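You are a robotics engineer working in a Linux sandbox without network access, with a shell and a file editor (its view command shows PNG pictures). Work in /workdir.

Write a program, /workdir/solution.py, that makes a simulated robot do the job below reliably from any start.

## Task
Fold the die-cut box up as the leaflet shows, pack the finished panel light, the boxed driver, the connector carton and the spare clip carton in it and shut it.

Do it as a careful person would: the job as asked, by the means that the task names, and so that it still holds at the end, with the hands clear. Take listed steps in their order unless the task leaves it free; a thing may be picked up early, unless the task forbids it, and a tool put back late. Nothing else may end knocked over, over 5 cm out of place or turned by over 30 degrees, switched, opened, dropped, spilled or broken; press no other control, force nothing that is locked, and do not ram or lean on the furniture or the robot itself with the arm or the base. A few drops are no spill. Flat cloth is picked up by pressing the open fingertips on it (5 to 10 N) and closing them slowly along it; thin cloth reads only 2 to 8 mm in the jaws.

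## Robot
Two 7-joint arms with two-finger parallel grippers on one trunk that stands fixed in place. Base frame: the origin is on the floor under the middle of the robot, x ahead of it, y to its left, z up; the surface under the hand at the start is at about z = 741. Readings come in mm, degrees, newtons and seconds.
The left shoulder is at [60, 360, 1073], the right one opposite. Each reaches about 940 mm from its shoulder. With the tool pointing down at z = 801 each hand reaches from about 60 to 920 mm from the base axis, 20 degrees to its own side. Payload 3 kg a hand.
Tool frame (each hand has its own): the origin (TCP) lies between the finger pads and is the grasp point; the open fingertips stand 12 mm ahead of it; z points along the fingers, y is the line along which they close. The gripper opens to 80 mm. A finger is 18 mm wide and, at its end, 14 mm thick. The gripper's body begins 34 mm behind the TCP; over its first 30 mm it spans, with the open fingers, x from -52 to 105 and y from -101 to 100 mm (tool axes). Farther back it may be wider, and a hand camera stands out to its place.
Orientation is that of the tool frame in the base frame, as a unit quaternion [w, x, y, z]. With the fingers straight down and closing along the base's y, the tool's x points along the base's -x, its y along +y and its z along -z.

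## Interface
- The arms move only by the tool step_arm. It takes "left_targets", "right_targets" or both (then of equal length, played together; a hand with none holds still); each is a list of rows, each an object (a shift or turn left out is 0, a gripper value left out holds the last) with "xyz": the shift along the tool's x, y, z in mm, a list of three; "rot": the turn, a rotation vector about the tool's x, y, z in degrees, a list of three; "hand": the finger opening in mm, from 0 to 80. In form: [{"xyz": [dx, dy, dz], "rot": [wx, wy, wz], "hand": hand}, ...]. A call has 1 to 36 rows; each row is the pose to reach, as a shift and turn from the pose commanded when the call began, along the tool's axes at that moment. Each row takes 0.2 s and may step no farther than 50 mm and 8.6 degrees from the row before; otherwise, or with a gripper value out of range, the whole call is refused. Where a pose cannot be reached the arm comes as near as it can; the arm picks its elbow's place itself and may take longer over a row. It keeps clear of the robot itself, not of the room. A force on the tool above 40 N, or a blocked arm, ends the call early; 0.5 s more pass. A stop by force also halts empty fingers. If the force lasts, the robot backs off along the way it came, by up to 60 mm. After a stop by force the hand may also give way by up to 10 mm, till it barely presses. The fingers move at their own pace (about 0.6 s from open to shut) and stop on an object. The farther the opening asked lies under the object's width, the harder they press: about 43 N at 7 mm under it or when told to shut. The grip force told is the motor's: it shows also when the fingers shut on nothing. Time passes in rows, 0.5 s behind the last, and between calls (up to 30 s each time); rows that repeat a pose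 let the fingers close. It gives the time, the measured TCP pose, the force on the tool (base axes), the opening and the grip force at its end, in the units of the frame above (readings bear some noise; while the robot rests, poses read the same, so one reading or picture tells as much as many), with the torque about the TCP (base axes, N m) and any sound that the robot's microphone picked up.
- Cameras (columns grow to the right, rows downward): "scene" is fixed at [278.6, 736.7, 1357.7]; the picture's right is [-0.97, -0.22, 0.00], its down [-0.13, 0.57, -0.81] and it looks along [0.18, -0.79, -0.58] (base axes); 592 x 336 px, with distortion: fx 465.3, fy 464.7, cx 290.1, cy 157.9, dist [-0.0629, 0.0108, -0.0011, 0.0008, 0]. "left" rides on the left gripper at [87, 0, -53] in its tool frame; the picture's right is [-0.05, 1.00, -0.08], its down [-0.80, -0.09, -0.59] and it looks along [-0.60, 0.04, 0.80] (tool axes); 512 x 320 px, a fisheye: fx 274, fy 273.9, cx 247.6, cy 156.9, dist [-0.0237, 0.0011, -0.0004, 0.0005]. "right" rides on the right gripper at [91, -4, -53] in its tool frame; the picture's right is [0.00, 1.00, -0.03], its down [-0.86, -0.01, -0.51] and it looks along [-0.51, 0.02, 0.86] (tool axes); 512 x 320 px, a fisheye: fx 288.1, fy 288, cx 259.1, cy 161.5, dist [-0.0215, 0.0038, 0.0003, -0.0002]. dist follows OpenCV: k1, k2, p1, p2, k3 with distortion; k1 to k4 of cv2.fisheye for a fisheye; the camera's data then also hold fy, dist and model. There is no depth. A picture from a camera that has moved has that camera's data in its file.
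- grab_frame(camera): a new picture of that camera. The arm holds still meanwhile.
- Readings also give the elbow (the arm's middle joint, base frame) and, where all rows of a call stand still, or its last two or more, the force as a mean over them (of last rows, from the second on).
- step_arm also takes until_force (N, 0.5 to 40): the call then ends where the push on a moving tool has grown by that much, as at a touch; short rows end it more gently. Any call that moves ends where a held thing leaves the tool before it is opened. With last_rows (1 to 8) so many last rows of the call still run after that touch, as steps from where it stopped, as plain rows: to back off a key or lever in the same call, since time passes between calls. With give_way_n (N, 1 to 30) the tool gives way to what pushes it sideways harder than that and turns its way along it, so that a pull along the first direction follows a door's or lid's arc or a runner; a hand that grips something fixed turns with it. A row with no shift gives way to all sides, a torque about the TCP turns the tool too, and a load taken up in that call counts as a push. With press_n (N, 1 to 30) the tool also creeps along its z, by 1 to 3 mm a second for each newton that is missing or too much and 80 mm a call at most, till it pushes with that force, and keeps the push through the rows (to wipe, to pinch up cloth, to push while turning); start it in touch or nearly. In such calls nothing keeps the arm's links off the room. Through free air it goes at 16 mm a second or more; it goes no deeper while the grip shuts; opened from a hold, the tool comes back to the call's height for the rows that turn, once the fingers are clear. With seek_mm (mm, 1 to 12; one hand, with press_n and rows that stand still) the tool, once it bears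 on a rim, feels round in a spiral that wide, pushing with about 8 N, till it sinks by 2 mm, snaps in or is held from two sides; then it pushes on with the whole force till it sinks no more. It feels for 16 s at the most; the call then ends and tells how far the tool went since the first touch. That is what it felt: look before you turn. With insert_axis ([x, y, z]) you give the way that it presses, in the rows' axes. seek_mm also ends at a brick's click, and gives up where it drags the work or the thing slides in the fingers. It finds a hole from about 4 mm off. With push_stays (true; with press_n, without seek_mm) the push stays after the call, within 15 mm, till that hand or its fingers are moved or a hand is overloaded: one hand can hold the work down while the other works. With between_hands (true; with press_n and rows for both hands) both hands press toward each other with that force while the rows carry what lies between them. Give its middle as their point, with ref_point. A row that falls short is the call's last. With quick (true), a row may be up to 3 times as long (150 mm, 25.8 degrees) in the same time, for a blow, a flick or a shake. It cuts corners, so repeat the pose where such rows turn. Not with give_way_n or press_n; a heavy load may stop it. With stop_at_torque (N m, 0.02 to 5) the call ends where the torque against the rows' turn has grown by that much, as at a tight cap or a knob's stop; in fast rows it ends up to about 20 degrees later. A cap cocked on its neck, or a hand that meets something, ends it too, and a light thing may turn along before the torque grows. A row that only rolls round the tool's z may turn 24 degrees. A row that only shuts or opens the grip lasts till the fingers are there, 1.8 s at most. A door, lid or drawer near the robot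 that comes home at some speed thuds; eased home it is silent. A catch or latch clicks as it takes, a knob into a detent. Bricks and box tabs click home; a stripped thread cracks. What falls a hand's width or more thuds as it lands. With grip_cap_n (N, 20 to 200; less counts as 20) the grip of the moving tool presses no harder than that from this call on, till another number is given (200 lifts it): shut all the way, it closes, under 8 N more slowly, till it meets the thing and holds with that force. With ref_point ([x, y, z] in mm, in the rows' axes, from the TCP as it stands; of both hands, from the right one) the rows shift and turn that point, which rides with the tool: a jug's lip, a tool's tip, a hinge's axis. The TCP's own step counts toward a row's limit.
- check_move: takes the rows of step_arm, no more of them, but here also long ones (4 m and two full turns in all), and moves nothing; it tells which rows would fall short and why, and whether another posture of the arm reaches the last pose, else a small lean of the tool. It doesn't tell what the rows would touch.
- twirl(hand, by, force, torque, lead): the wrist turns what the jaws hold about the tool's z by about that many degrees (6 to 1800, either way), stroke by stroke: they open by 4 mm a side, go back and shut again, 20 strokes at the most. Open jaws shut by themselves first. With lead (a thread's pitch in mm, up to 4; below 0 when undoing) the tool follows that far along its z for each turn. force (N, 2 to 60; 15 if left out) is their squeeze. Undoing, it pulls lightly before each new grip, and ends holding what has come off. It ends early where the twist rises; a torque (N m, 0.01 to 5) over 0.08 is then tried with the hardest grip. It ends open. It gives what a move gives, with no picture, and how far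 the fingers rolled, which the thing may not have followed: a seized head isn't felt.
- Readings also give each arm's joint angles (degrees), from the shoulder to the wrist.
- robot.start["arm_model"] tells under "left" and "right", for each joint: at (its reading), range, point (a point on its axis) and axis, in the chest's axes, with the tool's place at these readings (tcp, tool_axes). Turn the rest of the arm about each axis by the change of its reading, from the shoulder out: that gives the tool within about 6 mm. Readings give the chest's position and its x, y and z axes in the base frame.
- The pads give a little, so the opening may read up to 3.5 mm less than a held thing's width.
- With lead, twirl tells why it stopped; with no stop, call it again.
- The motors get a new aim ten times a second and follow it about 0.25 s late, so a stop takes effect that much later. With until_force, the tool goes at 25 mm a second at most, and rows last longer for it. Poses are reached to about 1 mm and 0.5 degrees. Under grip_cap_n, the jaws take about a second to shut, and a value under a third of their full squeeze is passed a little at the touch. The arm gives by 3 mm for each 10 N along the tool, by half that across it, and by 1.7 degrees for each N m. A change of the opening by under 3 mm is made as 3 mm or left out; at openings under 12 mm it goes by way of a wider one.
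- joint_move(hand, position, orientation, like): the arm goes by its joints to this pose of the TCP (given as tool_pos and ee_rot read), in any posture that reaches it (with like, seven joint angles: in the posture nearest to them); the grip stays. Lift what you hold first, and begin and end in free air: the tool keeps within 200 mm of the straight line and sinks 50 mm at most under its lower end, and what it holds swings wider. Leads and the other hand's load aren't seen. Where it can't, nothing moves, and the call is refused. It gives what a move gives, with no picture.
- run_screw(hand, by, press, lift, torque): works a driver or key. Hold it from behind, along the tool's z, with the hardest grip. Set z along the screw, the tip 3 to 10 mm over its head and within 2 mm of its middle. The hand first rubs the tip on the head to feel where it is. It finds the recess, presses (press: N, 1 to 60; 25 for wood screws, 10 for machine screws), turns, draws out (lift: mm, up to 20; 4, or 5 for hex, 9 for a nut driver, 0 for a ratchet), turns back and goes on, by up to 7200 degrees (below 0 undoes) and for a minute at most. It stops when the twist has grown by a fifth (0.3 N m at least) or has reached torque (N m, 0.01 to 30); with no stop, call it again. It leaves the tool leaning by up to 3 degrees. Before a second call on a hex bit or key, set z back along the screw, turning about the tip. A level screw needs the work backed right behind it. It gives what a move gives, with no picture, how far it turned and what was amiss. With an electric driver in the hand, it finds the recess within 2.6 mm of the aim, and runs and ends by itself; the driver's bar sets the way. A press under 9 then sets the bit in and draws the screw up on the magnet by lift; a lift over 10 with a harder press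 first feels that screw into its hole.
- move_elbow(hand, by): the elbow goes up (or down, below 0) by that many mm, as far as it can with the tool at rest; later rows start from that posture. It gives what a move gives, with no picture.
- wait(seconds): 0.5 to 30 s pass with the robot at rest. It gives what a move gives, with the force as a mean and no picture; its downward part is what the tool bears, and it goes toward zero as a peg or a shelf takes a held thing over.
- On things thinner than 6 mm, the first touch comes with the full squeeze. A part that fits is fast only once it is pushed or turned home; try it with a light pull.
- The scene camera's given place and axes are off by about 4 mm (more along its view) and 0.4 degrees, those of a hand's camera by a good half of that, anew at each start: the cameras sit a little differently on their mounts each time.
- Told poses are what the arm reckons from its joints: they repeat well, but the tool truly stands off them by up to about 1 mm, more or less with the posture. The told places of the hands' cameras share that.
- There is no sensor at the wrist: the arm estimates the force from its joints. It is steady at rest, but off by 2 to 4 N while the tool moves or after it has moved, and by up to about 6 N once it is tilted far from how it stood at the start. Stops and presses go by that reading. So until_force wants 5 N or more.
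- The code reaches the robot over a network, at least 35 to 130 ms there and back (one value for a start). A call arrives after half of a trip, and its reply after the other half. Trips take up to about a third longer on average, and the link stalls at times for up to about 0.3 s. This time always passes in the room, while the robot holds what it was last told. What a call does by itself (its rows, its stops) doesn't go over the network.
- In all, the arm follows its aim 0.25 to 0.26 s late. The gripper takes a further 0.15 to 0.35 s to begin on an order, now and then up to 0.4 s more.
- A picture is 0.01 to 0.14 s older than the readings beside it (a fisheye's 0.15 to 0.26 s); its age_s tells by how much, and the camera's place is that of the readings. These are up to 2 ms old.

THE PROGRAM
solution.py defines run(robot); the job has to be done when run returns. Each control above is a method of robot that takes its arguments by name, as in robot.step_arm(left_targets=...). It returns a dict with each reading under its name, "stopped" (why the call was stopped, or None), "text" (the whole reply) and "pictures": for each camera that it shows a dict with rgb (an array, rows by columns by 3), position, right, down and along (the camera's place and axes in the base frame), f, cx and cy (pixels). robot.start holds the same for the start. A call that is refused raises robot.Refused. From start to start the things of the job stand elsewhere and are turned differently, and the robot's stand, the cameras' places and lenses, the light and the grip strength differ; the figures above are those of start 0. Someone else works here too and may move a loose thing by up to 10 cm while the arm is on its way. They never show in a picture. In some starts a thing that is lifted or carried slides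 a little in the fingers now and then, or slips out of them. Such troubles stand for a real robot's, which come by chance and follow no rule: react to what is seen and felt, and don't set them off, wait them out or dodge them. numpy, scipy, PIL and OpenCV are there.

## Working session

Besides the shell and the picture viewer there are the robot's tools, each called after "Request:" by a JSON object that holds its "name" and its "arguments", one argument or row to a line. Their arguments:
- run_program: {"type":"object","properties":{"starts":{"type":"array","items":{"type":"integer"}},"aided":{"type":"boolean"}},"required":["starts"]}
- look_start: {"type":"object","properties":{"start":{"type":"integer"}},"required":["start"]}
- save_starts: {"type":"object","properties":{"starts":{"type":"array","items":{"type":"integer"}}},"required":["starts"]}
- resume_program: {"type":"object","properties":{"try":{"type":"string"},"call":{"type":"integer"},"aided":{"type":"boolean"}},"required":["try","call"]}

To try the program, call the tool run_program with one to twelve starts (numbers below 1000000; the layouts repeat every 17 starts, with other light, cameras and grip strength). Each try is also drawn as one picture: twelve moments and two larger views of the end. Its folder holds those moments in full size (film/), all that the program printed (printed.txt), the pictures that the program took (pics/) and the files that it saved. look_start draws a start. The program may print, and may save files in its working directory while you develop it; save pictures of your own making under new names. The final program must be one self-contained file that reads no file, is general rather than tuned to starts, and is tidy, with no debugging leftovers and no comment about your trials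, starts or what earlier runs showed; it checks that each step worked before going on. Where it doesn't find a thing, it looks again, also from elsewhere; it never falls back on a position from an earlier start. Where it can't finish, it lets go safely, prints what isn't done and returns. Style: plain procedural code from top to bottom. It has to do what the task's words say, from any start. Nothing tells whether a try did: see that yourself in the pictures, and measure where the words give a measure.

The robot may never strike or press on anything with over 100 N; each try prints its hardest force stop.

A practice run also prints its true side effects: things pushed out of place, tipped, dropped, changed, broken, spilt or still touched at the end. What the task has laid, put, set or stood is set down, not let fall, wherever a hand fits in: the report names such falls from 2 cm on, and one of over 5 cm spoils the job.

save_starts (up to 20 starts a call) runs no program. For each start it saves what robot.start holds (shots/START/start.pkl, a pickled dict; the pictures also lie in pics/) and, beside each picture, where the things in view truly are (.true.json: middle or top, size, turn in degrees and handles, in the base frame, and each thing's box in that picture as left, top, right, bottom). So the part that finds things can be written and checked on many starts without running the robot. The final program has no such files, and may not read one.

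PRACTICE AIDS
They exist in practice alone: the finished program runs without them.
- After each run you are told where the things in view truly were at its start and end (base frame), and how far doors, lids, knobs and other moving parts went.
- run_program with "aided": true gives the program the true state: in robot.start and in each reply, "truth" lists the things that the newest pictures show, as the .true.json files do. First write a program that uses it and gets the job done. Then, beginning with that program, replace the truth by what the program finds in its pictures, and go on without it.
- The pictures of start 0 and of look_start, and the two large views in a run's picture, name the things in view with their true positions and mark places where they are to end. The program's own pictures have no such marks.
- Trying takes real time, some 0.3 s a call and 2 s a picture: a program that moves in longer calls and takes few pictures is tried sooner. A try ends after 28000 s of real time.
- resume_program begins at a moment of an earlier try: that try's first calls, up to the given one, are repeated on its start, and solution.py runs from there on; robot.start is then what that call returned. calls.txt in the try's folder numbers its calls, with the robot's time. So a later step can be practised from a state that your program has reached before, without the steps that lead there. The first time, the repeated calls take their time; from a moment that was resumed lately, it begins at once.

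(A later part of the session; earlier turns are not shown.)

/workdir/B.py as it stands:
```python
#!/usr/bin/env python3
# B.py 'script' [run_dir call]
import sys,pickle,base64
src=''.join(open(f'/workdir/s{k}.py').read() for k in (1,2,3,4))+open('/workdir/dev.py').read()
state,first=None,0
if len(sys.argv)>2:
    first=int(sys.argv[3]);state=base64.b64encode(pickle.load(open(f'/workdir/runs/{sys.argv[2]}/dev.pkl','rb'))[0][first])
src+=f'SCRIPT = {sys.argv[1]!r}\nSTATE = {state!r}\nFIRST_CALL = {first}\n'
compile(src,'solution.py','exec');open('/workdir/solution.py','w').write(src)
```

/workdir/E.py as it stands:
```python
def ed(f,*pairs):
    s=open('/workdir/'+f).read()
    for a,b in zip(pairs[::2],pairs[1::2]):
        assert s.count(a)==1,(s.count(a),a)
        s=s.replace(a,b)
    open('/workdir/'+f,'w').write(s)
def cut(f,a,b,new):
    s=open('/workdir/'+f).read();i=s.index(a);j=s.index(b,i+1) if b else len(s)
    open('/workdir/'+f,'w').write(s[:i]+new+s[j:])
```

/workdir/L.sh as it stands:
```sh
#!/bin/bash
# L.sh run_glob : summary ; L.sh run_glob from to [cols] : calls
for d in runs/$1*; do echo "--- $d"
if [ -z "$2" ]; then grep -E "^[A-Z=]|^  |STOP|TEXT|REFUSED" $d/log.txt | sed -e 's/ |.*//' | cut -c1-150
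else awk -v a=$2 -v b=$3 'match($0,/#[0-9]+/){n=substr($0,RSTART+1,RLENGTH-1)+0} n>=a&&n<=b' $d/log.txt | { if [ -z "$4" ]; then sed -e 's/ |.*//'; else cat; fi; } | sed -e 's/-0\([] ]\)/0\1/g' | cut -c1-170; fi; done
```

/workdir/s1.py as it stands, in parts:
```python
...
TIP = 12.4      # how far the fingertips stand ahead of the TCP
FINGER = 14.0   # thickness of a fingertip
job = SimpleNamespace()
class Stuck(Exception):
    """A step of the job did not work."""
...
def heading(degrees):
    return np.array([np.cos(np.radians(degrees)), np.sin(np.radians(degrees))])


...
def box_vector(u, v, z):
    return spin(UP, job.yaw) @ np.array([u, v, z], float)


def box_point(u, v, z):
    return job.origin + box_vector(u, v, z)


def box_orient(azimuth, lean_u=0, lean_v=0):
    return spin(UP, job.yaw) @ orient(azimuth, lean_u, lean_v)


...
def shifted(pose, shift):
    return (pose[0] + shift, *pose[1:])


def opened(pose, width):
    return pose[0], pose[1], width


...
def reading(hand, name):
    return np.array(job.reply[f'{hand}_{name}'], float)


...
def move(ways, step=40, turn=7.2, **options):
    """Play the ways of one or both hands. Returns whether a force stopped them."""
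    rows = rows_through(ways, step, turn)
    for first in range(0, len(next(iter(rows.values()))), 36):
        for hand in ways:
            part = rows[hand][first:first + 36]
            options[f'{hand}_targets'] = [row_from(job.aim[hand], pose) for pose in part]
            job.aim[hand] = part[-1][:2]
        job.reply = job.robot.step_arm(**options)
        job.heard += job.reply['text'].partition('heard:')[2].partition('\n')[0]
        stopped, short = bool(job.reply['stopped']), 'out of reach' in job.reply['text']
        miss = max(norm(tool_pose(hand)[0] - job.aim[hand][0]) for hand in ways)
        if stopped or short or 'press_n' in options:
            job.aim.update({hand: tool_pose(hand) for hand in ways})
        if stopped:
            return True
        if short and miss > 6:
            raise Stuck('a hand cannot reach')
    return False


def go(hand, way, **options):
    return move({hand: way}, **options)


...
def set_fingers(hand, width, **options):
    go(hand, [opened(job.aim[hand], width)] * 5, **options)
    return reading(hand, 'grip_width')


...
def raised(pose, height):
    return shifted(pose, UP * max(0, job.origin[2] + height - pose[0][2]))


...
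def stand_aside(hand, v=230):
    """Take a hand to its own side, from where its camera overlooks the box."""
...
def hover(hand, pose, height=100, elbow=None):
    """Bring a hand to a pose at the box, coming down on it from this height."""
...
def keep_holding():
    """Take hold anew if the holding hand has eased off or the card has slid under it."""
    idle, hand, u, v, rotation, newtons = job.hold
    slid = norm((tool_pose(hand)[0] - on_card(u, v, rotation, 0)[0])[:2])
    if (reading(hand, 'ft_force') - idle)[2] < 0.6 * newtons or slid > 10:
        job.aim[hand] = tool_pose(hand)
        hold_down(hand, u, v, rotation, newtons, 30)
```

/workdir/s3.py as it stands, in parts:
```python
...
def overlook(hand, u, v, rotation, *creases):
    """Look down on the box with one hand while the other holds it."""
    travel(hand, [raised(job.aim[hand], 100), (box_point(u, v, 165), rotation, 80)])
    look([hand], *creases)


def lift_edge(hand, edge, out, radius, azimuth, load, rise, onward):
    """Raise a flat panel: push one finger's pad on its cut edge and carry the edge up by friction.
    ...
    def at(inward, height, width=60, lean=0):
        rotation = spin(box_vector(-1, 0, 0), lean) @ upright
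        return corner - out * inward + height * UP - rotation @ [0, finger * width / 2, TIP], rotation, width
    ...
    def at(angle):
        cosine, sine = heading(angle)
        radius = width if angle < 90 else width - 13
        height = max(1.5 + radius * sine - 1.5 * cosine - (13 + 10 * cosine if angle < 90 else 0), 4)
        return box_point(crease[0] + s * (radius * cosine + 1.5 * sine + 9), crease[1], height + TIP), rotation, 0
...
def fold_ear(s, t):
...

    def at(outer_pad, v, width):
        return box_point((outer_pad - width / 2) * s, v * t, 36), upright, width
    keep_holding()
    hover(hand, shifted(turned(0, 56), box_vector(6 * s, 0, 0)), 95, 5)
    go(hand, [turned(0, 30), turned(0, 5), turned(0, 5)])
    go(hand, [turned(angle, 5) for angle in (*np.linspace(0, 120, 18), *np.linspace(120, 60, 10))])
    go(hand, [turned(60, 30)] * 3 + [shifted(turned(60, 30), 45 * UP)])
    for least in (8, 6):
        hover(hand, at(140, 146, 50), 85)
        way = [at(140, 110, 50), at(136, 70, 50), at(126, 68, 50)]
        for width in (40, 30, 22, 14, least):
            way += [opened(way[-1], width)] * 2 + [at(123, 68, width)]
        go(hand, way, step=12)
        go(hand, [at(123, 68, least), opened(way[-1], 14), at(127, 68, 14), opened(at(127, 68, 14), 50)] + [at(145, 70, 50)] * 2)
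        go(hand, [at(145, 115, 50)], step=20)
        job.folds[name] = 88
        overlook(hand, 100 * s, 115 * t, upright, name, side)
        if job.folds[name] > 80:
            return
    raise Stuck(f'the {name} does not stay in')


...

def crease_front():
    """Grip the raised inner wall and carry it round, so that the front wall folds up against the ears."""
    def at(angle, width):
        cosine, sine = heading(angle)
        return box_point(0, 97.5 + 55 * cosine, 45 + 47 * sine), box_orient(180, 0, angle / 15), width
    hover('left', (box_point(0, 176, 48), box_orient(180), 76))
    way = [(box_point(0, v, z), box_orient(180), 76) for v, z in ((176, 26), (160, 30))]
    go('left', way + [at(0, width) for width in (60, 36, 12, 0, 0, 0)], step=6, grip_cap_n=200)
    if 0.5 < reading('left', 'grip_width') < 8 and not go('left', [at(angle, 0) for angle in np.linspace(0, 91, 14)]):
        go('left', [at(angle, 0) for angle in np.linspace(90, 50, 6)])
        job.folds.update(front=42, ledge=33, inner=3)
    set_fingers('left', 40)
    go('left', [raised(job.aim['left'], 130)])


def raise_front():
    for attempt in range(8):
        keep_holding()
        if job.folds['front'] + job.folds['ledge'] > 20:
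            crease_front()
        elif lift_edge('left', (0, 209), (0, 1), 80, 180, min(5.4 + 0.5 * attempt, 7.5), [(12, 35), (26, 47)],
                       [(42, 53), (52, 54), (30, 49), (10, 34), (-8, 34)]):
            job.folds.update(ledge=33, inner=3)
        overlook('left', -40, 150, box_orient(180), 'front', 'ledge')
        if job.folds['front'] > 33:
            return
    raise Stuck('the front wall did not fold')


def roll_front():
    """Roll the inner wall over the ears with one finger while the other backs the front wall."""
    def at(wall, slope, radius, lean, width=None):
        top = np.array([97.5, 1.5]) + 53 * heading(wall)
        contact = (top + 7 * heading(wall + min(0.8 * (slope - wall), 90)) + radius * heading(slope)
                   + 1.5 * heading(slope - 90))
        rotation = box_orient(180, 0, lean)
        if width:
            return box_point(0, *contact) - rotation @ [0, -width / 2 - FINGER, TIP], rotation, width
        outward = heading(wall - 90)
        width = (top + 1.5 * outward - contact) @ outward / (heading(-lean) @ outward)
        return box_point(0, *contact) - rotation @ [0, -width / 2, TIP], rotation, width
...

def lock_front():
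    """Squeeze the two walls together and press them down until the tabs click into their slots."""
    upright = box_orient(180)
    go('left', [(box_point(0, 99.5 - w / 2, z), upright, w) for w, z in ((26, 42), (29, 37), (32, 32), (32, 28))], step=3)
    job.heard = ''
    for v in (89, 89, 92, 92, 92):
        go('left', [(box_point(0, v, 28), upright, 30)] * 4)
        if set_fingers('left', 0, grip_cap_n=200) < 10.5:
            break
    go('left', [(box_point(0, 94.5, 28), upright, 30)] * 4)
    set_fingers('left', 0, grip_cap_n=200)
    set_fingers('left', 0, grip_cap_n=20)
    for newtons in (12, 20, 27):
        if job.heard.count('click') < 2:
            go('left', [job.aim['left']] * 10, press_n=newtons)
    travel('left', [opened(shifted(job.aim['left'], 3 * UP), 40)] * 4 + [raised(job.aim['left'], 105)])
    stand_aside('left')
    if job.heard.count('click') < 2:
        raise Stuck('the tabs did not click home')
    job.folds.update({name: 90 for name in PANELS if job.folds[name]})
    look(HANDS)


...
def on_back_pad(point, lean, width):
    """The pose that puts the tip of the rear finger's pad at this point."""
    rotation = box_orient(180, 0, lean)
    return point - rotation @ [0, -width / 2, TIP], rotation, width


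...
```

```bash
cd /workdir && ./L.sh 071_start12 217 243; ./L.sh 071_start12 295 345; ./L.sh 071_start15 279 303
```

```text
--- runs/071_start12
 #217 hold_down r [-0.5 -169.8 15.4] e[0 0 0] F[-5 -3 16] w0.0/15.8 o[0 0 0] 
== #217 fold_ear 1 1 t=410 real=496
 #218 hover l [127.9 133.0 95.0] e[0 1 0] F[0 0 0] w56.1/0.1 o[-6 -3 17] 
 #219 hover l [127.5 131.3 41.5] e[0 -1 0] F[1 -1 1] w56.1/0.1 o[-5 -3 15] 
 #220 fold_ear l [121.9 132.4 41.9] e[0 0 0] F[1 0 2] w5.6/0.3 o[-5 -3 16] 
 #221 fold_ear l [88.4 113.5 43.1] e[0 0 0] F[-1 -1 -1] w5.6/0.1 o[-6 -4 18] 
 #222 fold_ear l [88.3 113.3 87.6] e[0 0 -1] F[0 0 -2] w29.7/0.1 o[-6 -4 18] 
 #223 hover l [115.5 146.0 85.0] e[0 0 0] F[0 -1 0] w49.5/0.1 o[-5 -3 15] 
 #224 hover l [114.4 145.9 36.1] e[-1 0 0] F[0 -2 0] w49.5/0.1 o[-6 -3 17] 
 #225 fold_ear l [118.4 68.6 35.9] e[-1 1 0] F[-3 1 3] w8.9/4.3 o[-5 -3 16] 
 #226 fold_ear l [120.6 70.6 35.2] e[1 1 -1] F[0 -1 0] w50.2/0.2 o[-4 -3 15] 
 #227 fold_ear l [120.3 115.1 36.2] e[0 0 0] F[1 0 0] w50.2/0.2 o[-5 -2 17] 
 #228 overlook l [101.0 114.7 164.2] e[1 0 -1] F[0 -1 1] w79.9/0.0 o[-5 -4 16] 
LOOK #230 l 0.92 [483 23 731 -11.5] err[1.3 0.2 0.2 0.2] fs=79(78) ffe=94(95) fbe=-7 nbe=-6 
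== #230 fold_ear -1 1 t=440 real=546
 #231 hover l [-128.9 132.0 95.0] e[-1 0 0] F[1 0 0] w56.1/0.1 o[-5 -2 18] 
 #232 hover l [-126.9 132.8 41.0] e[1 0 0] F[0 0 0] w56.1/0.1 o[-5 -2 16] 
 #233 fold_ear l [-121.4 131.9 41.4] e[0 0 0] F[-1 0 0] w5.3/0.3 o[-5 -2 17] 
 #234 fold_ear l [-88.4 113.9 43.5] e[0 1 0] F[0 0 -1] w5.3/0.3 o[-5 -2 17] 
 #235 fold_ear l [-89.1 113.7 88.2] e[0 0 0] F[-1 -1 -1] w30.4/0.1 o[-5 -2 18] 
 #236 hover l [-115.7 146.3 85.5] e[-1 0 1] F[1 -1 0] w50.5/0.1 o[-5 -2 17] 
 #237 hover l [-114.9 145.7 36.0] e[0 0 0] F[-1 -1 0] w50.5/0.1 o[-5 -1 17] 
 #238 fold_ear l [-117.8 68.5 36.8] e[1 0 1] F[3 0 2] w8.6/4.5 o[-3 -2 16] 
 #239 fold_ear l [-119.5 69.9 36.6] e[0 0 1] F[0 -1 1] w50.2/0.2 o[-3 -2 16] 
 #240 fold_ear l [-120.1 115.4 36.0] e[0 0 0] F[0 -1 0] w50.2/0.1 o[-3 -2 18] 
 #241 overlook l [-99.9 115.0 165.6] e[0 0 1] F[1 -2 -1] w79.9/0.1 o[-3 -2 17] 
LOOK #243 l 0.93 [485 24 731 -11.6] err[1.6 1.1 0.2 0.2] fbe=-7 ns=80(78) nfe=94(94) nbe=-6 
--- runs/071_start12
LOOK #295 lr 0.84 [485 23 731 -11.4] err[1.0 0.1 0.2 0.5] ffe=94 fbe=95 
== #295 fold_front t=566 real=739
 #296 hover r [-0.1 -36.9 115.4] e[0 1 1] F[-1 -2 1] w9.9/0.0 o[-1 0 0] 
 #297 set_elbow r [0.2 -36.6 115.0] e[0 0 0] F[-1 -3 -1] w0.0/17.8 o[0 0 0] 
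 #298 hover r [0.9 -37.9 114.0] e[1 0 0] F[-1 -2 1] w0.0/17.9 o[-1 0 0] 
 #299 touch_car r [-1.3 -38.0 29.2] e[-1 0 1] F[-1 -1 2] w0.0/18.0 o[0 -1 0] 
 #300 touch_car r [-0.7 -38.9 17.5] e[-1 -1 13] F[0 -3 2] w0.0/17.8 o[0 0 0] touch
 #301 hold_down r [0.4 -36.8 17.0] e[1 2 0] F[-4 -12 20] w0.0/17.9 o[0 0 0] 
 #302 hover l [-0.4 184.9 89.0] e[0 -1 -1] F[0 -1 1] w60.1/0.1 o[-4 -9 20] 
 #303 hover l [-0.4 185.9 22.0] e[0 0 0] F[-1 -2 0] w60.1/0.1 o[-3 -10 20] 
 #304 lift_edge l [-0.4 185.8 14.5] e[0 0 6] F[0 -2 0] w60.1/0.2 o[-3 -10 19] touch
 #305 lift_edge l [0.7 179.3 14.5] e[1 4 1] F[-1 8 2] w61.7/4.3 o[-3 -10 20] 
 #306 lift_edge l [0.8 178.8 14.5] e[1 5 1] F[-1 12 3] w62.4/6.4 o[-3 -10 20] 
 #307 lift_edge l [0.7 153.7 62.8] e[1 3 1] F[-1 7 5] w61.4/3.1 o[-3 -10 19] 
 #308 lift_edge l [0.7 185.1 48.5] e[1 -1 0] F[-1 0 -1] w60.1/0.1 o[-2 -11 20] 
 #309 overlook l [-39.2 149.9 164.6] e[1 0 0] F[1 -1 0] w79.9/0.0 o[-3 -10 21] 
LOOK #311 l 0.93 [485 25 731 -11.6] err[0.3 0.6 0.2 0.3] fro=-0(1) led=32(31) inn=4 fs=79 ffe=94 fbe=95 ns=80 nfe=94 nbe=94 
 #312 hover l [0.3 176.1 100.1] e[0 0 0] F[-1 -1 0] w75.9/0.1 o[-2 -9 19] 
 #313 hover l [0.7 176.0 48.5] e[1 0 1] F[0 -1 0] w75.9/0.0 o[-4 -10 20] 
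 #314 crease_fr l [-0.6 153.0 53.5] e[-1 0 9] F[-7 2 22] w2.6/26.2 o[-3 -10 21] 
 #315 crease_fr l [-0.7 100.1 96.5] e[-1 4 5] F[-6 9 11] w10.9/26.5 o[-3 -10 19] 
 #316 crease_fr l [-0.5 136.0 83.5] e[0 3 2] F[-4 8 7] w4.6/26.9 o[-3 -10 19] 
 #317 crease_fr l [-0.3 135.9 83.1] e[0 3 2] F[1 0 0] w40.3/0.1 o[-3 -10 19] 
 #318 crease_fr l [-1.3 133.7 129.9] e[-1 1 0] F[-1 -1 -1] w40.3/0.1 o[-3 -11 21] 
 #319 overlook l [-41.5 150.6 164.1] e[-2 1 -1] F[0 -1 0] w79.9/0.0 o[-3 -8 21] 
LOOK #321 l 0.94 [486 26 731 -11.6] err[-0.4 0.5 0.2 0.0] fro=27(29) led=37(34) inn=5 fs=79 ffe=94 fbe=95 ns=80 nfe=94 nbe=94 
 #322 hover l [0.7 176.6 100.0] e[1 1 0] F[0 0 0] w75.9/0.1 o[-2 -11 22] 
 #323 hover l [-0.6 175.5 47.9] e[-1 -1 0] F[0 -1 1] w75.9/0.1 o[-3 -8 22] 
 #324 crease_fr l [0.5 152.3 45.0] e[0 0 0] F[-1 -2 0] w6.9/27.3 o[-3 -9 23] 
 #325 crease_fr l [0.1 99.2 92.2] e[0 3 0] F[-1 7 -6] w5.9/27.3 o[-1 -1 23] 
 #326 crease_fr l [-0.0 131.1 80.9] e[0 -2 0] F[0 -5 -6] w5.9/27.1 o[0 0 20] 
 #327 crease_fr l [0.7 132.8 80.6] e[1 0 0] F[0 -1 0] w39.9/0.2 o[-1 -4 22] 
 #328 crease_fr l [0.2 132.0 129.9] e[0 -1 0] F[-1 1 0] w39.9/0.1 o[-1 -4 22] 
 #329 overlook l [-39.7 149.5 164.5] e[0 -1 0] F[0 -1 0] w79.9/0.1 o[-1 -4 22] 
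LOOK #331 l 0.94 [487 27 731 -11.3] err[0.8 0.4 0.2 0.2] fro=43(37) led=9(16) fs=79 ffe=94 fbe=95 ns=80 nfe=94 nbe=94  OVERANGLE OVERANGLE
== #331 roll_front t=637 real=845
 #332 hover l [-0.4 207.2 125.5] e[0 0 0] F[0 0 -1] w29.7/0.0 o[-1 -4 22] 
 #333 hover l [0.6 207.1 96.0] e[1 0 1] F[-1 -1 0] w29.7/0.1 o[-1 -5 23] 
 #334 roll_fron l [-0.0 109.8 78.9] e[0 0 1] F[-1 -2 3] w56.1/1.0 o[-1 -4 22] 
 #335 roll_fron l [0.0 99.5 72.6] e[0 2 4] F[-5 3 11] w37.3/0.0 o[-1 -4 22] 
 #336 roll_fron l [0.2 89.0 73.8] e[0 4 11] F[-11 8 26] w37.0/0.0 o[0 -4 21] 
 #337 roll_fron l [0.2 89.4 73.6] e[0 4 13] F[-11 8 30] w39.3/0.1 o[0 -4 21] 
 #338 stand_asi r [-0.5 -136.0 115.9] e[-1 -1 -9] F[0 -2 0] w0.0/18.0 o[0 4 12] 
 #339 set_elbow r [-0.7 -135.9 115.8] e[0 0 0] F[0 -3 -1] w0.0/18.3 o[0 3 11] 
 #340 stand_asi r [-0.3 -155.4 204.8] e[0 0 0] F[0 -1 0] w0.0/17.6 o[0 4 11] 
 #341 stand_asi r [31.1 -229.9 235.0] e[1 0 0] F[-1 0 0] w79.9/0.2 o[0 3 11] 
 #342 roll_fron l [3.0 80.1 68.4] e[3 -8 26] F[1 0 1] w32.7/0.1 o[-2 0 1] STOP in row 12 (left hand): the force on the tool passed its limit at 44 N (the readings are fro
FAIL Stuck('the inner wall jammed') roll_front:1103 < fold_front:1132 < rest:1557
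LOOK #345 end [487 27 731 -11.3] err[-0.5 19.9 0.2 0.6] fro=52 led=105 inn=7 fs=86 ffe=105 fbe=95 ns=85 nfe=106 nbe=94 
  end finished  [-35 355 89] yaw 15 tilt 92
  end boxed dri [64 -492 11] yaw -6 tilt 0
  end connector [247 -498 10] yaw -168 tilt 0
  end spare cli [325 -351 10] yaw -84 tilt 0
--- runs/071_start15
LOOK #279 l 0.82 [543 -150 739 -10.3] err[-0.8 -0.1 -0.6 -0.2] fro=-0(2) led=31(31) inn=5 fs=79 ffe=96 fbe=94 ns=79 nfe=95 nbe=94 
 #280 hover l [0.4 175.6 99.7] e[0 0 0] F[0 0 -1] w76.1/0.1 o[-1 -6 22] 
 #281 hover l [-0.1 176.5 48.3] e[0 0 0] F[0 1 0] w76.1/0.0 o[0 -5 22] 
 #282 crease_fr l [0.1 152.3 45.0] e[0 0 0] F[2 1 0] w2.9/23.9 o[0 -5 22] 
 #283 crease_fr l [-0.1 97.8 92.7] e[0 1 1] F[-2 6 -1] w2.9/23.9 o[0 -5 22] 
 #284 crease_fr l [-0.3 132.4 81.8] e[0 0 1] F[1 2 2] w2.9/24.4 o[0 -5 21] 
 #285 crease_fr l [-0.5 132.5 81.0] e[0 0 0] F[1 1 -1] w39.8/0.2 o[0 -4 22] 
 #286 crease_fr l [-0.6 133.3 130.1] e[-1 0 0] F[0 0 -2] w39.8/0.0 o[1 -5 21] 
 #287 overlook l [-40.1 149.9 164.3] e[0 0 -1] F[2 0 -2] w79.9/0.1 o[-1 -5 24] 
LOOK #289 l 0.82 [543 -149 739 -10.2] err[-0.6 -0.1 -0.6 -0.3] fro=43(46) led=25(18) fs=79 ffe=96 fbe=94 ns=79 nfe=95 nbe=94  OVERANGLE
== #289 roll_front t=567 real=757
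 #290 hover l [-0.4 206.9 125.3] e[0 0 0] F[1 0 -1] w29.8/0.0 o[0 -4 22] 
 #291 hover l [0.3 206.9 95.3] e[0 0 0] F[1 1 0] w29.8/0.1 o[0 -4 21] 
 #292 roll_fron l [-0.3 109.8 79.1] e[0 0 1] F[1 1 2] w55.7/0.8 o[0 -4 22] 
 #293 roll_fron l [-0.2 97.2 72.2] e[0 -1 4] F[-1 1 7] w37.4/2.0 o[0 -4 21] 
 #294 roll_fron l [-0.1 84.6 66.0] e[0 -1 3] F[-1 1 4] w37.2/1.1 o[0 -5 21] 
 #295 roll_fron l [-0.1 85.5 66.4] e[0 0 6] F[-3 3 9] w40.1/0.4 o[0 -4 21] 
 #296 stand_asi r [0.5 -134.9 116.2] e[-1 0 -9] F[2 0 1] w0.2/0.1 o[-2 3 8] 
 #297 set_elbow r [0.6 -134.7 116.7] e[0 0 0] F[2 0 2] w0.2/0.1 o[-1 1 6] 
 #298 stand_asi r [0.8 -156.1 205.1] e[-1 -1 0] F[3 0 1] w0.2/0.1 o[-1 3 6] 
 #299 stand_asi r [30.4 -230.0 234.4] e[0 0 -1] F[1 0 1] w79.9/0.0 o[-1 2 6] 
 #300 roll_fron l [-0.0 87.4 45.4] e[0 -1 3] F[1 0 1] w23.0/2.1 o[2 0 2] STOP in row 20 (left hand): the held thing left the tool; the commanded pose is now the measured 
FAIL Stuck('the inner wall jammed') roll_front:1103 < fold_front:1132 < rest:1557
LOOK #303 end [543 -149 739 -10.2] err[-0.7 0.5 -0.6 -0.0] fro=88 led=96 inn=52 fs=90 ffe=90 fbe=94 ns=90 nfe=90 nbe=94 
  end finished  [25 354 89] yaw 7 tilt 92
  end boxed dri [39 -485 12] yaw -92 tilt 0
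  end connector [409 -314 11] yaw 2 tilt 0
  end spare cli [255 -360 11] yaw 188 tilt 0
```

```bash
cd /workdir && ./L.sh 071_start3 183 214; ./L.sh 071_start3 295 334; ls runs/071_start12 runs/071_start12/film
```

```text
--- runs/071_start3
 #183 hold_down r [0.4 -169.7 15.4] e[0 0 0] F[-7 -2 19] w0.0/25.2 o[-1 0 -1] 
== #183 fold_ear 1 1 t=339 real=429
 #184 hover l [127.8 133.3 95.2] e[0 1 0] F[-2 1 -1] w56.1/0.0 o[-6 -1 17] 
 #185 hover l [127.8 131.0 42.1] e[0 -1 1] F[-2 -1 -1] w56.1/0.0 o[-7 -2 20] 
 #186 fold_ear l [121.3 132.6 41.1] e[0 0 0] F[1 0 -1] w4.1/0.7 o[-6 -1 16] 
 #187 fold_ear l [88.1 113.9 42.5] e[-1 1 -1] F[-1 0 -2] w4.1/0.2 o[-5 -1 18] 
 #188 fold_ear l [88.8 114.2 87.1] e[0 1 -1] F[0 0 -3] w29.9/0.1 o[-4 1 17] 
 #189 hover l [114.3 146.3 85.0] e[-1 0 0] F[-2 0 -1] w50.0/0.0 o[-6 0 19] 
 #190 hover l [115.7 146.3 36.2] e[1 0 0] F[-2 -1 -1] w50.0/0.1 o[-5 0 18] 
 #191 fold_ear l [115.7 68.1 35.5] e[-3 0 -1] F[-1 1 0] w7.5/12.1 o[-1 2 3] STOP in row 22 (right hand): the force on the tool passed its limit at 40 N (the readings are 
 #192 fold_ear l [119.7 71.3 35.8] e[0 1 0] F[-2 -1 -1] w49.6/0.1 o[-1 1 2] 
 #193 fold_ear l [120.0 115.7 36.1] e[0 1 0] F[0 -1 -1] w49.6/0.1 o[-1 1 3] 
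 #194 overlook l [99.6 115.5 164.8] e[0 0 0] F[-2 1 0] w79.6/0.1 o[-2 1 3] 
LOOK #196 l 0.88 [616 17 739 -12.7] err[0.1 -0.2 -0.4 -0.0] fs=80(79) ffe=93(94) fbe=-3 nbe=-6 
== #196 fold_ear -1 1 t=374 real=490
 #197 hover r [-0.1 -169.7 41.8] e[0 0 -1] F[-2 1 2] w0.0/0.1 o[-2 0 0] 
 #198 hover r [0.2 -170.2 43.1] e[0 0 1] F[-2 1 2] w0.0/0.0 o[-1 1 -1] 
 #199 touch_car r [0.5 -169.9 26.6] e[1 0 0] F[-1 4 4] w0.0/0.2 o[-1 0 -1] 
 #200 touch_car r [0.2 -169.7 15.6] e[0 0 13] F[-2 2 4] w0.0/0.0 o[-1 0 -1] touch
 #201 hold_down r [0.3 -169.7 15.5] e[0 0 0] F[-7 -1 18] w0.0/0.0 o[-1 0 -1] 
 #202 hover l [-128.3 132.1 95.1] e[-1 0 0] F[-1 0 0] w55.4/0.0 o[-6 -1 18] 
 #203 hover l [-126.7 132.5 41.1] e[1 0 0] F[0 1 -1] w55.4/0.1 o[-7 -1 18] 
 #204 fold_ear l [-121.9 131.6 41.5] e[0 -1 0] F[-3 1 -1] w4.4/0.9 o[-6 0 18] 
 #205 fold_ear l [-88.9 112.9 43.9] e[0 0 1] F[1 -1 0] w4.8/1.4 o[-6 -1 17] 
 #206 fold_ear l [-89.4 113.2 88.0] e[-1 0 0] F[-1 1 -2] w29.6/0.1 o[-5 -1 17] 
 #207 hover l [-115.8 145.9 84.6] e[-1 0 0] F[0 -1 -2] w49.6/0.0 o[-6 0 17] 
 #208 hover l [-114.7 146.0 36.6] e[0 0 1] F[-2 0 0] w49.6/0.1 o[-7 0 18] 
 #209 fold_ear l [-117.8 67.6 36.1] e[1 0 0] F[0 -1 -3] w7.8/35.9 o[-4 1 17] STOP in row 24 (left hand): the held thing left the tool; the commanded pose is now the measu
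 #210 fold_ear l [-120.2 69.5 35.9] e[0 0 0] F[0 0 -2] w50.0/0.1 o[-4 1 17] 
 #211 fold_ear l [-119.1 115.2 36.9] e[1 0 1] F[-2 0 -1] w50.0/0.1 o[-4 1 17] 
 #212 overlook l [-99.6 114.8 165.8] e[0 0 1] F[-1 0 -2] w79.9/0.1 o[-5 2 17] 
LOOK #214 l 0.93 [618 18 739 -12.5] err[1.4 -0.2 -0.4 0.1] fbe=-3 ns=80(78) nfe=101(101) nbe=-6 
--- runs/071_start3
LOOK #295 l 0.95 [624 19 739 -11.8] err[1.1 -0.1 -0.4 0.0] fro=1(1) led=29(29) inn=4 fs=80 ffe=93 fbe=96 ns=78 nfe=101 nbe=96 
 #296 hover l [0.9 176.4 99.6] e[1 0 0] F[-1 0 -1] w75.8/0.1 o[-5 -2 24] 
 #297 hover l [-0.6 175.6 47.8] e[-1 0 0] F[-2 0 0] w75.8/0.0 o[-5 -2 24] 
 #298 crease_fr l [0.8 153.0 53.4] e[1 0 8] F[-7 3 14] w2.4/36.6 o[-4 -2 24] 
 #299 crease_fr l [0.6 101.5 102.1] e[1 5 10] F[-8 13 17] w7.8/36.3 o[-4 -1 23] 
 #300 crease_fr l [0.9 138.5 86.1] e[1 6 5] F[-5 11 10] w3.1/35.9 o[-5 -2 24] 
 #301 crease_fr l [0.3 139.5 88.1] e[0 7 7] F[-1 1 0] w40.5/0.0 o[-5 -2 24] 
 #302 crease_fr l [-0.2 132.9 129.2] e[0 0 -1] F[-1 0 -1] w40.5/0.1 o[-5 -2 24] 
 #303 overlook l [-40.1 150.3 164.6] e[0 0 0] F[-2 -1 0] w79.9/0.0 o[-6 -3 24] 
LOOK #305 l 0.97 [624 19 739 -11.8] err[1.3 0.2 -0.4 0.0] fro=32(32) led=37(36) inn=4 fs=80 ffe=93 fbe=96 ns=78 nfe=101 nbe=96 
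 #306 hover l [0.7 175.9 101.1] e[1 0 1] F[-1 0 -2] w76.2/0.0 o[-7 -3 25] 
 #307 hover l [-1.0 175.3 47.0] e[-1 -1 -1] F[0 -1 0] w76.2/0.1 o[-6 -2 25] 
 #308 crease_fr l [-0.3 152.0 45.9] e[0 -1 1] F[-2 -2 -1] w6.1/36.2 o[-4 -1 23] 
 #309 crease_fr l [-0.1 99.8 90.2] e[0 3 -2] F[-3 6 -7] w4.1/35.6 o[-4 1 24] 
 #310 crease_fr l [-0.2 131.1 79.2] e[0 -2 -2] F[-2 -6 -7] w2.7/36.0 o[-4 1 24] 
 #311 crease_fr l [0.3 130.9 78.2] e[0 -2 -3] F[-2 1 -1] w39.8/0.0 o[-1 1 4] STOP in row 1 (right hand): the force on the tool passed its limit at 50 N (the readings are 
 #312 crease_fr l [-0.2 131.0 129.4] e[-1 0 -1] F[-2 0 -2] w39.8/0.0 o[-2 1 5] 
 #313 overlook l [-40.4 149.4 165.2] e[0 -1 0] F[-1 1 -1] w79.9/0.0 o[-3 1 5] 
LOOK #315 l 0.92 [622 20 739 -11.7] err[1.1 0.3 -0.4 -0.1] fro=42(29) led=16(32) fs=80 ffe=92 fbe=96 ns=78 nfe=100 nbe=96  OVERANGLE OVERANGLE
== #315 roll_front t=613 real=851
 #316 hover r [0.2 -37.5 44.2] e[0 1 0] F[-1 1 1] w0.0/0.1 o[-2 1 -1] 
 #317 hover r [-0.3 -38.1 44.0] e[0 0 0] F[-2 1 2] w0.0/0.1 o[-2 1 -1] 
 #318 touch_car r [0.3 -37.7 28.8] e[0 0 0] F[-1 -1 3] w0.0/0.0 o[-2 1 0] 
 #319 touch_car r [0.7 -37.6 17.6] e[1 0 13] F[-1 1 2] w0.0/0.0 o[-2 1 0] touch
 #320 hold_down r [2.3 -34.9 17.5] e[2 3 0] F[-5 -4 23] w0.0/0.3 o[-2 1 0] 
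 #321 hover l [-0.4 207.3 124.9] e[0 0 0] F[-1 -1 -1] w30.3/0.0 o[-5 -4 23] 
 #322 hover l [-0.5 207.2 95.4] e[-1 0 0] F[-1 1 0] w30.3/0.2 o[-5 -4 24] 
 #323 roll_fron l [1.0 108.7 79.2] e[1 -1 2] F[-3 1 4] w56.1/0.7 o[-4 -4 23] 
 #324 roll_fron l [1.1 99.2 74.1] e[1 1 6] F[-4 3 10] w37.1/0.4 o[-4 -4 23] 
 #325 roll_fron l [1.6 86.8 75.2] e[2 2 12] F[-12 5 25] w39.1/0.0 o[-4 -4 24] 
 #326 roll_fron l [1.4 85.6 75.6] e[1 1 15] F[-12 3 30] w39.1/0.0 o[-3 -4 24] 
 #327 stand_asi r [1.6 -133.6 113.9] e[-1 1 -11] F[-2 -1 1] w0.0/0.0 o[-13 4 31] 
 #328 set_elbow r [1.9 -133.6 113.4] e[0 0 0] F[-2 1 3] w0.0/0.1 o[-13 4 31] 
 #329 stand_asi r [1.4 -155.1 205.5] e[-1 0 0] F[-1 2 1] w0.0/0.0 o[-12 5 31] 
 #330 stand_asi r [30.3 -230.5 234.5] e[0 0 -1] F[-2 2 4] w79.9/0.0 o[-13 5 32] 
 #331 roll_fron l [3.4 84.9 75.1] e[3 -3 33] F[-2 1 2] w39.8/0.9 o[-2 1 3] STOP in row 5 (left hand): the force on the tool passed its limit at 40 N (the readings are fro
FAIL Stuck('the inner wall jammed') roll_front:1103 < fold_front:1132 < rest:1557
LOOK #334 end [622 20 739 -11.7] err[-2.3 -1.9 -0.4 0.2] fro=82 led=74 inn=7 fs=82 ffe=98 fbe=96 ns=80 nfe=104 nbe=96 
  end finished  [-24 348 88] yaw 15 tilt 92
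  end boxed dri [362 -212 11] yaw 90 tilt 0
  end connector [238 -485 10] yaw 4 tilt 0
  end spare cli [209 -387 10] yaw 93 tilt 0
runs/071_start12:
calls.txt
dev.pkl
film
film.png
log.txt
pics
printed.txt
solution.py

runs/071_start12/film:
00_0s.png
01_31s.png
02_67s.png
03_92s.png
04_124s.png
05_158s.png
06_227s.png
07_284s.png
08_352s.png
09_437s.png
10_615s.png
11_659s.png
```

View /workdir/runs/071_start12/film.png

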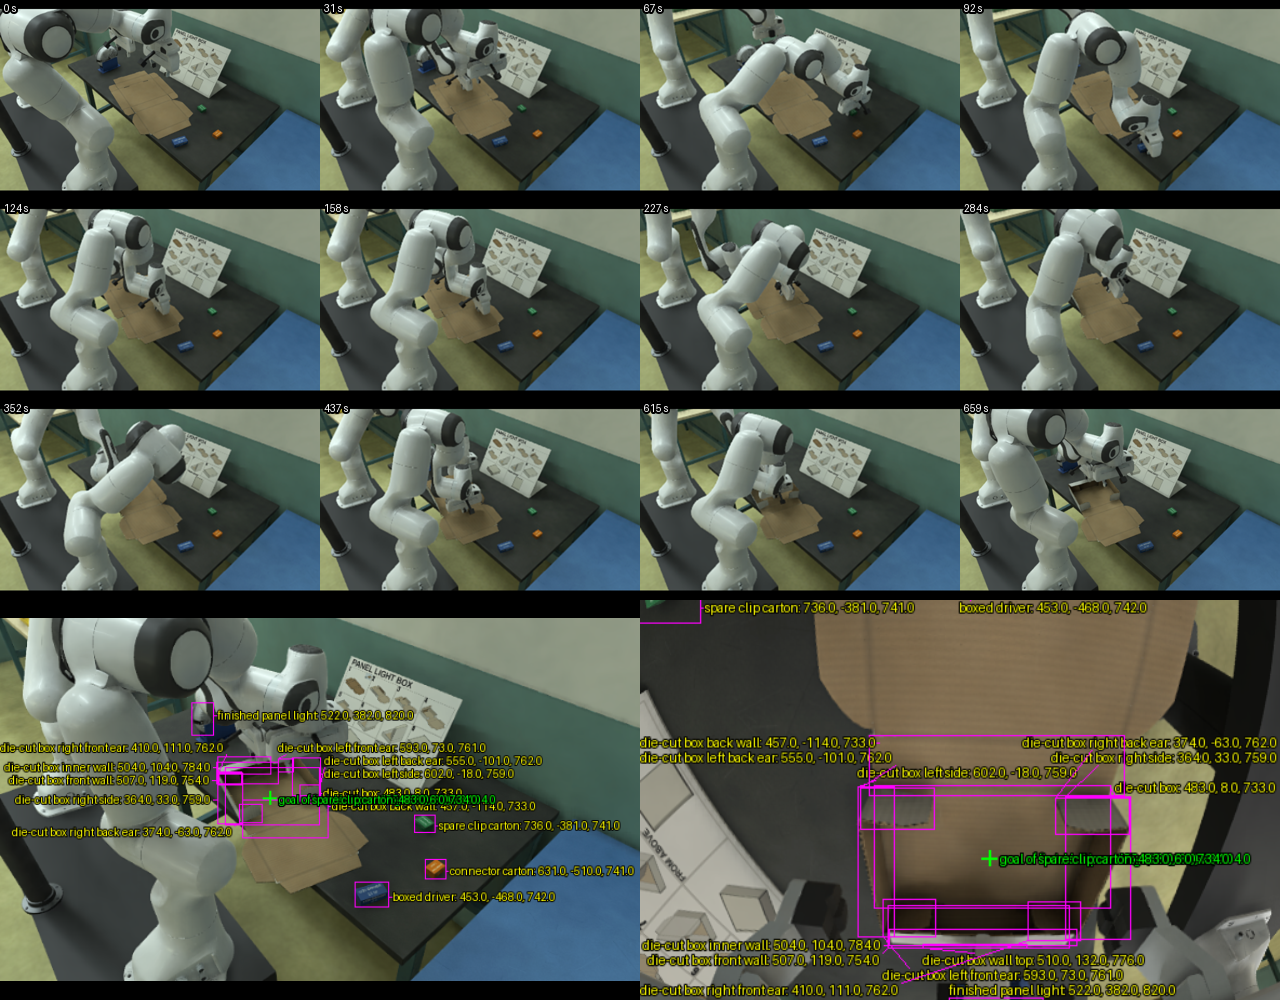

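```bash
cd /workdir
python3 - <<'E'
from E import *
ed('s1.py', """        if stopped:
            return True
        if short""", """        if stopped and 'held thing left' in job.reply['stopped']:
            done = first + int(job.reply['stopped'].partition('row')[2].split()[0]) - 1
            return move({hand: rows[hand][done:] for hand in ways}, step, turn, **options)
        if stopped:
            return True
        if short""")
cut('s3.py', "    for least in (8, 6):", "        job.folds[name] = 88", """    for least in (12, 9):
        hover(hand, at(140, 146, 50), 85)
        way = [at(140, 110, 50), at(136, 90, 50), at(128, 80, 50)]
        for width in (40, 30, 20, least):
            way += [opened(way[-1], width)] * 2 + [at(123.5, 68, width)]
        go(hand, way, step=12)
        go(hand, [opened(way[-1], 40)] * 2 + [at(123.5, 68, 40)] + [opened(at(123.5, 68, 40), 80)] * 2, step=12)
        go(hand, [at(128, 60, 80), at(120, 60, 80), at(120, 60, 80), at(134, 60, 80)], step=4)
""")
cut('s3.py', "def crease_front():", "def lock_front():", '''def crease_front():
    """Stand the raised inner wall up, grip it and carry it round. Returns whether the front wall came along."""
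    def pushing(wall, slope, width, gap=0):
        v, z = (99, 0) + 53 * heading(wall) + 58.3 * heading(slope)
        return box_point(0, v + gap - width / 2, z), box_orient(180), width

    def carrying(wall, width):
        return box_point(0, *((97.5, 45) + (55, 47) * heading(wall))), box_orient(180, 0, wall / 15), width
    wall, slope = job.folds['front'], job.folds['front'] + job.folds['ledge'] + 3
    gripped = wall + 0.6 * (100 - slope) * (wall > 10)
    hover('left', pushing(wall, slope, 50, 12))
    way = [pushing(*stage) for stage in np.linspace((wall, slope, 50), (gripped, 102, 16), 12)]
    go('left', way + way[-1:] * 2 + [shifted(way[-1], box_vector(0, 4, -13)), carrying(gripped, 16)], step=6)
    came = (0.5 < set_fingers('left', 0, grip_cap_n=200) < 8
            and not go('left', [carrying(angle, 0) for angle in np.linspace(gripped, 91, 14)])
            and 0.5 < reading('left', 'grip_width') < 7)
    go('left', [carrying(angle, 0) for angle in np.linspace(90, 50, 6)] if came else [job.aim['left']])
    set_fingers('left', 40)
    go('left', [raised(job.aim['left'], 130)])
    job.folds.update(front=42 if came else 15, ledge=30)
    return came


def raise_front():
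    for attempt in range(8):
        keep_holding()
        if job.folds['front'] + job.folds['ledge'] > 20:
            if crease_front():
                overlook('left', -40, 150, box_orient(180), 'ledge')
                return
        elif lift_edge('left', (0, 209), (0, 1), 80, 180, min(5.4 + 0.5 * attempt, 7.5), [(12, 35), (26, 47)],
                       [(42, 53), (52, 54), (30, 49), (10, 34), (-8, 34)]):
            job.folds.update(ledge=33, inner=3)
        overlook('left', -40, 150, box_orient(180), 'front', 'ledge')
    raise Stuck('the front wall did not fold')


def roll_front():
    """Roll the inner wall over the ears with one finger while the other backs the front wall."""
    def on_inner_wall(wall, slope, radius):
        return ((97.5, 1.5) + 53 * heading(wall) + 7 * heading(wall + min(0.8 * (slope - wall), 90))
                + radius * heading(slope) + 1.5 * heading(slope - 90))

    def pushing(wall, slope, lean, width):
        rotation = box_orient(180, 0, lean)
        return box_point(0, *on_inner_wall(wall, slope, 44)) - rotation @ [0, -width / 2 - FINGER, TIP], rotation, width

    def backing(wall, slope, lean, slack=0):
        contact, outward = on_inner_wall(wall, slope, 28), heading(wall - 90)
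        width = (((97.5, 1.5) - contact) @ outward + 1.5) / (heading(-lean) @ outward)
        return on_back_pad(box_point(0, *contact), lean, width + slack)
    keep_holding()
    hover('left', shifted(pushing(42, 72, 5, 30), box_vector(0, 22, 0)), 125)
    jammed = (go('left', [pushing(42, 72, 5, 30), pushing(60, 99, 14, 50), pushing(74, 125, 24, 60), pushing(77, 146, 34, 60)], step=10)
              or go('left', [backing(77, 158, 34, 20)] + [backing(77, 166, 34, slack) for slack in (18, 13, 8, 4, 0, 0)], step=4)
              or go('left', [backing(78, 178, 32), backing(90, 180, 26)], step=2)
              or go('left', [backing(91, 172, 26), backing(90, 184, 24)], step=2))
    if not jammed:
        stand_aside('right')
        jammed = go('left', [backing(90, slope, np.interp(slope, (184, 240), (24, 0))) for slope in np.linspace(186, 245, 20)])
    if jammed:
        raise Stuck('the inner wall jammed')


''')
E
./B.py "rest('fold_ears')" 071_start12 212
```

```text
(no output)
```

Request:
{"name": "resume_program", "arguments": {
  "try": "071_start12",
  "call": 212,
  "aided": true
}}

```text
start 12: the program ran to its end; ended at 1279 s after 439 calls; force stops 0; side effects: pz box lid is still touched; pz box flap is still touched; picture: runs/072_start12/film.png
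truly, at the start (base frame, mm): die-cut box middle [546.0, 13.0, 733.0], turned 170.0 degrees; finished panel light middle [522.0, 382.0, 820.0], turned 4.0 degrees; die-cut box inside top [545.0, 11.0, 734.0], turned 170.0 degrees; boxed driver middle [453.0, -428.0, 742.0], turned -17.0 degrees; connector carton middle [631.0, -510.0, 741.0], turned -179.0 degrees; spare clip carton middle [709.0, -329.0, 741.0], turned -95.0 degrees; die-cut box right side middle [402.0, 37.0, 733.0], turned to 0.0 degrees (shut 90.0, open 0.0); die-cut box right front ear middle [423.0, 159.0, 733.0], turned to 0.0 degrees (shut 90.0, open 0.0); die-cut box front wall middle [567.0, 135.0, 733.0], turned to -0.0 degrees (shut 90.0, open 0.0); die-cut box wall top middle [572.0, 165.0, 733.0], turned to -0.0 degrees (shut 90.0, open 0.0); die-cut box inner wall middle [577.0, 194.0, 733.0], turned to -0.0 degrees (shut 90.0, open 0.0); die-cut box right back ear middle [381.0, -85.0, 733.0], turned to 0.0 degrees (shut 90.0, open 0.0); die-cut box back wall middle [525.0, -110.0, 733.0], turned to -0.0 degrees (shut 90.0, open 0.0); die-cut box lid middle [505.0, -227.0, 733.0], turned to 0.0 degrees (shut 90.0, open 0.0); die-cut box lid flap middle [486.0, -340.0, 733.0], turned to 0.0 degrees (shut 90.0, open 0.0); spring clip middle [450.0, 371.0, 819.0], turned to -0.0 degrees (shut 0.0, open 140.0)
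truly, at the end (base frame, mm): die-cut box middle [509.0, 99.0, 733.0], turned 172.0 degrees; finished panel light middle [534.0, 85.0, 752.0], turned 173.0 degrees; boxed driver middle [420.0, 54.0, 745.0], turned -98.0 degrees; spare clip carton middle [428.0, 124.0, 744.0], turned 173.0 degrees; die-cut box lid flap middle [514.0, 129.0, 907.0], turned to 116.4 degrees (shut 90.0, open 0.0); die-cut box lid middle [504.0, 62.0, 857.0], turned to 39.4 degrees (shut 90.0, open 0.0); die-cut box left lid wing middle [622.0, 63.0, 846.0], turned to 84.5 degrees (shut 90.0, open 0.0); die-cut box right lid wing middle [390.0, 96.0, 846.0], turned to 82.1 degrees (shut 90.0, open 0.0); die-cut box wall top middle [523.0, 193.0, 786.0], turned to 82.6 degrees (shut 90.0, open 0.0); die-cut box inner wall middle [522.0, 189.0, 761.0], turned to 96.5 degrees (shut 90.0, open 0.0); die-cut box front wall middle [523.0, 196.0, 759.0], turned to 89.5 degrees (shut 90.0, open 0.0); die-cut box back wall middle [496.0, 3.0, 759.0], turned to 90.5 degrees (shut 90.0, open 0.0); die-cut box left side middle [628.0, 82.0, 759.0], turned to 88.8 degrees (shut 90.0, open 0.0); die-cut box right side middle [391.0, 116.0, 759.0], turned to 89.8 degrees (shut 90.0, open 0.0); die-cut box left back ear middle [586.0, -7.0, 760.0], turned to 90.4 degrees (shut 90.0, open 0.0); die-cut box right back ear middle [407.0, 19.0, 759.0], turned to 90.5 degrees (shut 90.0, open 0.0)
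truly, parts that move: die-cut box right side turns from 90 (shut) to 0 (open) degrees: 0 at the start, 0 to 144.9 on the way, 89.8 at the end; die-cut box right front ear turns from 90 (shut) to 0 (open) degrees: 0 at the start, -22 to 167.9 on the way, 89.6 at the end; die-cut box front wall turns from 90 (shut) to 0 (open) degrees: -0 at the start, -0 to 90.8 on the way, 89.5 at the end; die-cut box wall top turns from 90 (shut) to 0 (open) degrees: -0 at the start, -0 to 96.8 on the way, 82.6 at the end; die-cut box inner wall turns from 90 (shut) to 0 (open) degrees: -0 at the start, -8.6 to 109.8 on the way, 96.5 at the end; die-cut box right back ear turns from 90 (shut) to 0 (open) degrees: 0 at the start, -21.9 to 172 on the way, 90.5 at the end; die-cut box back wall turns from 90 (shut) to 0 (open) degrees: -0 at the start, -0.3 to 90.5 on the way, 90.5 at the end; die-cut box lid turns from 90 (shut) to 0 (open) degrees: 0 at the start, -2.9 to 39.4 on the way, 39.4 at the end
```

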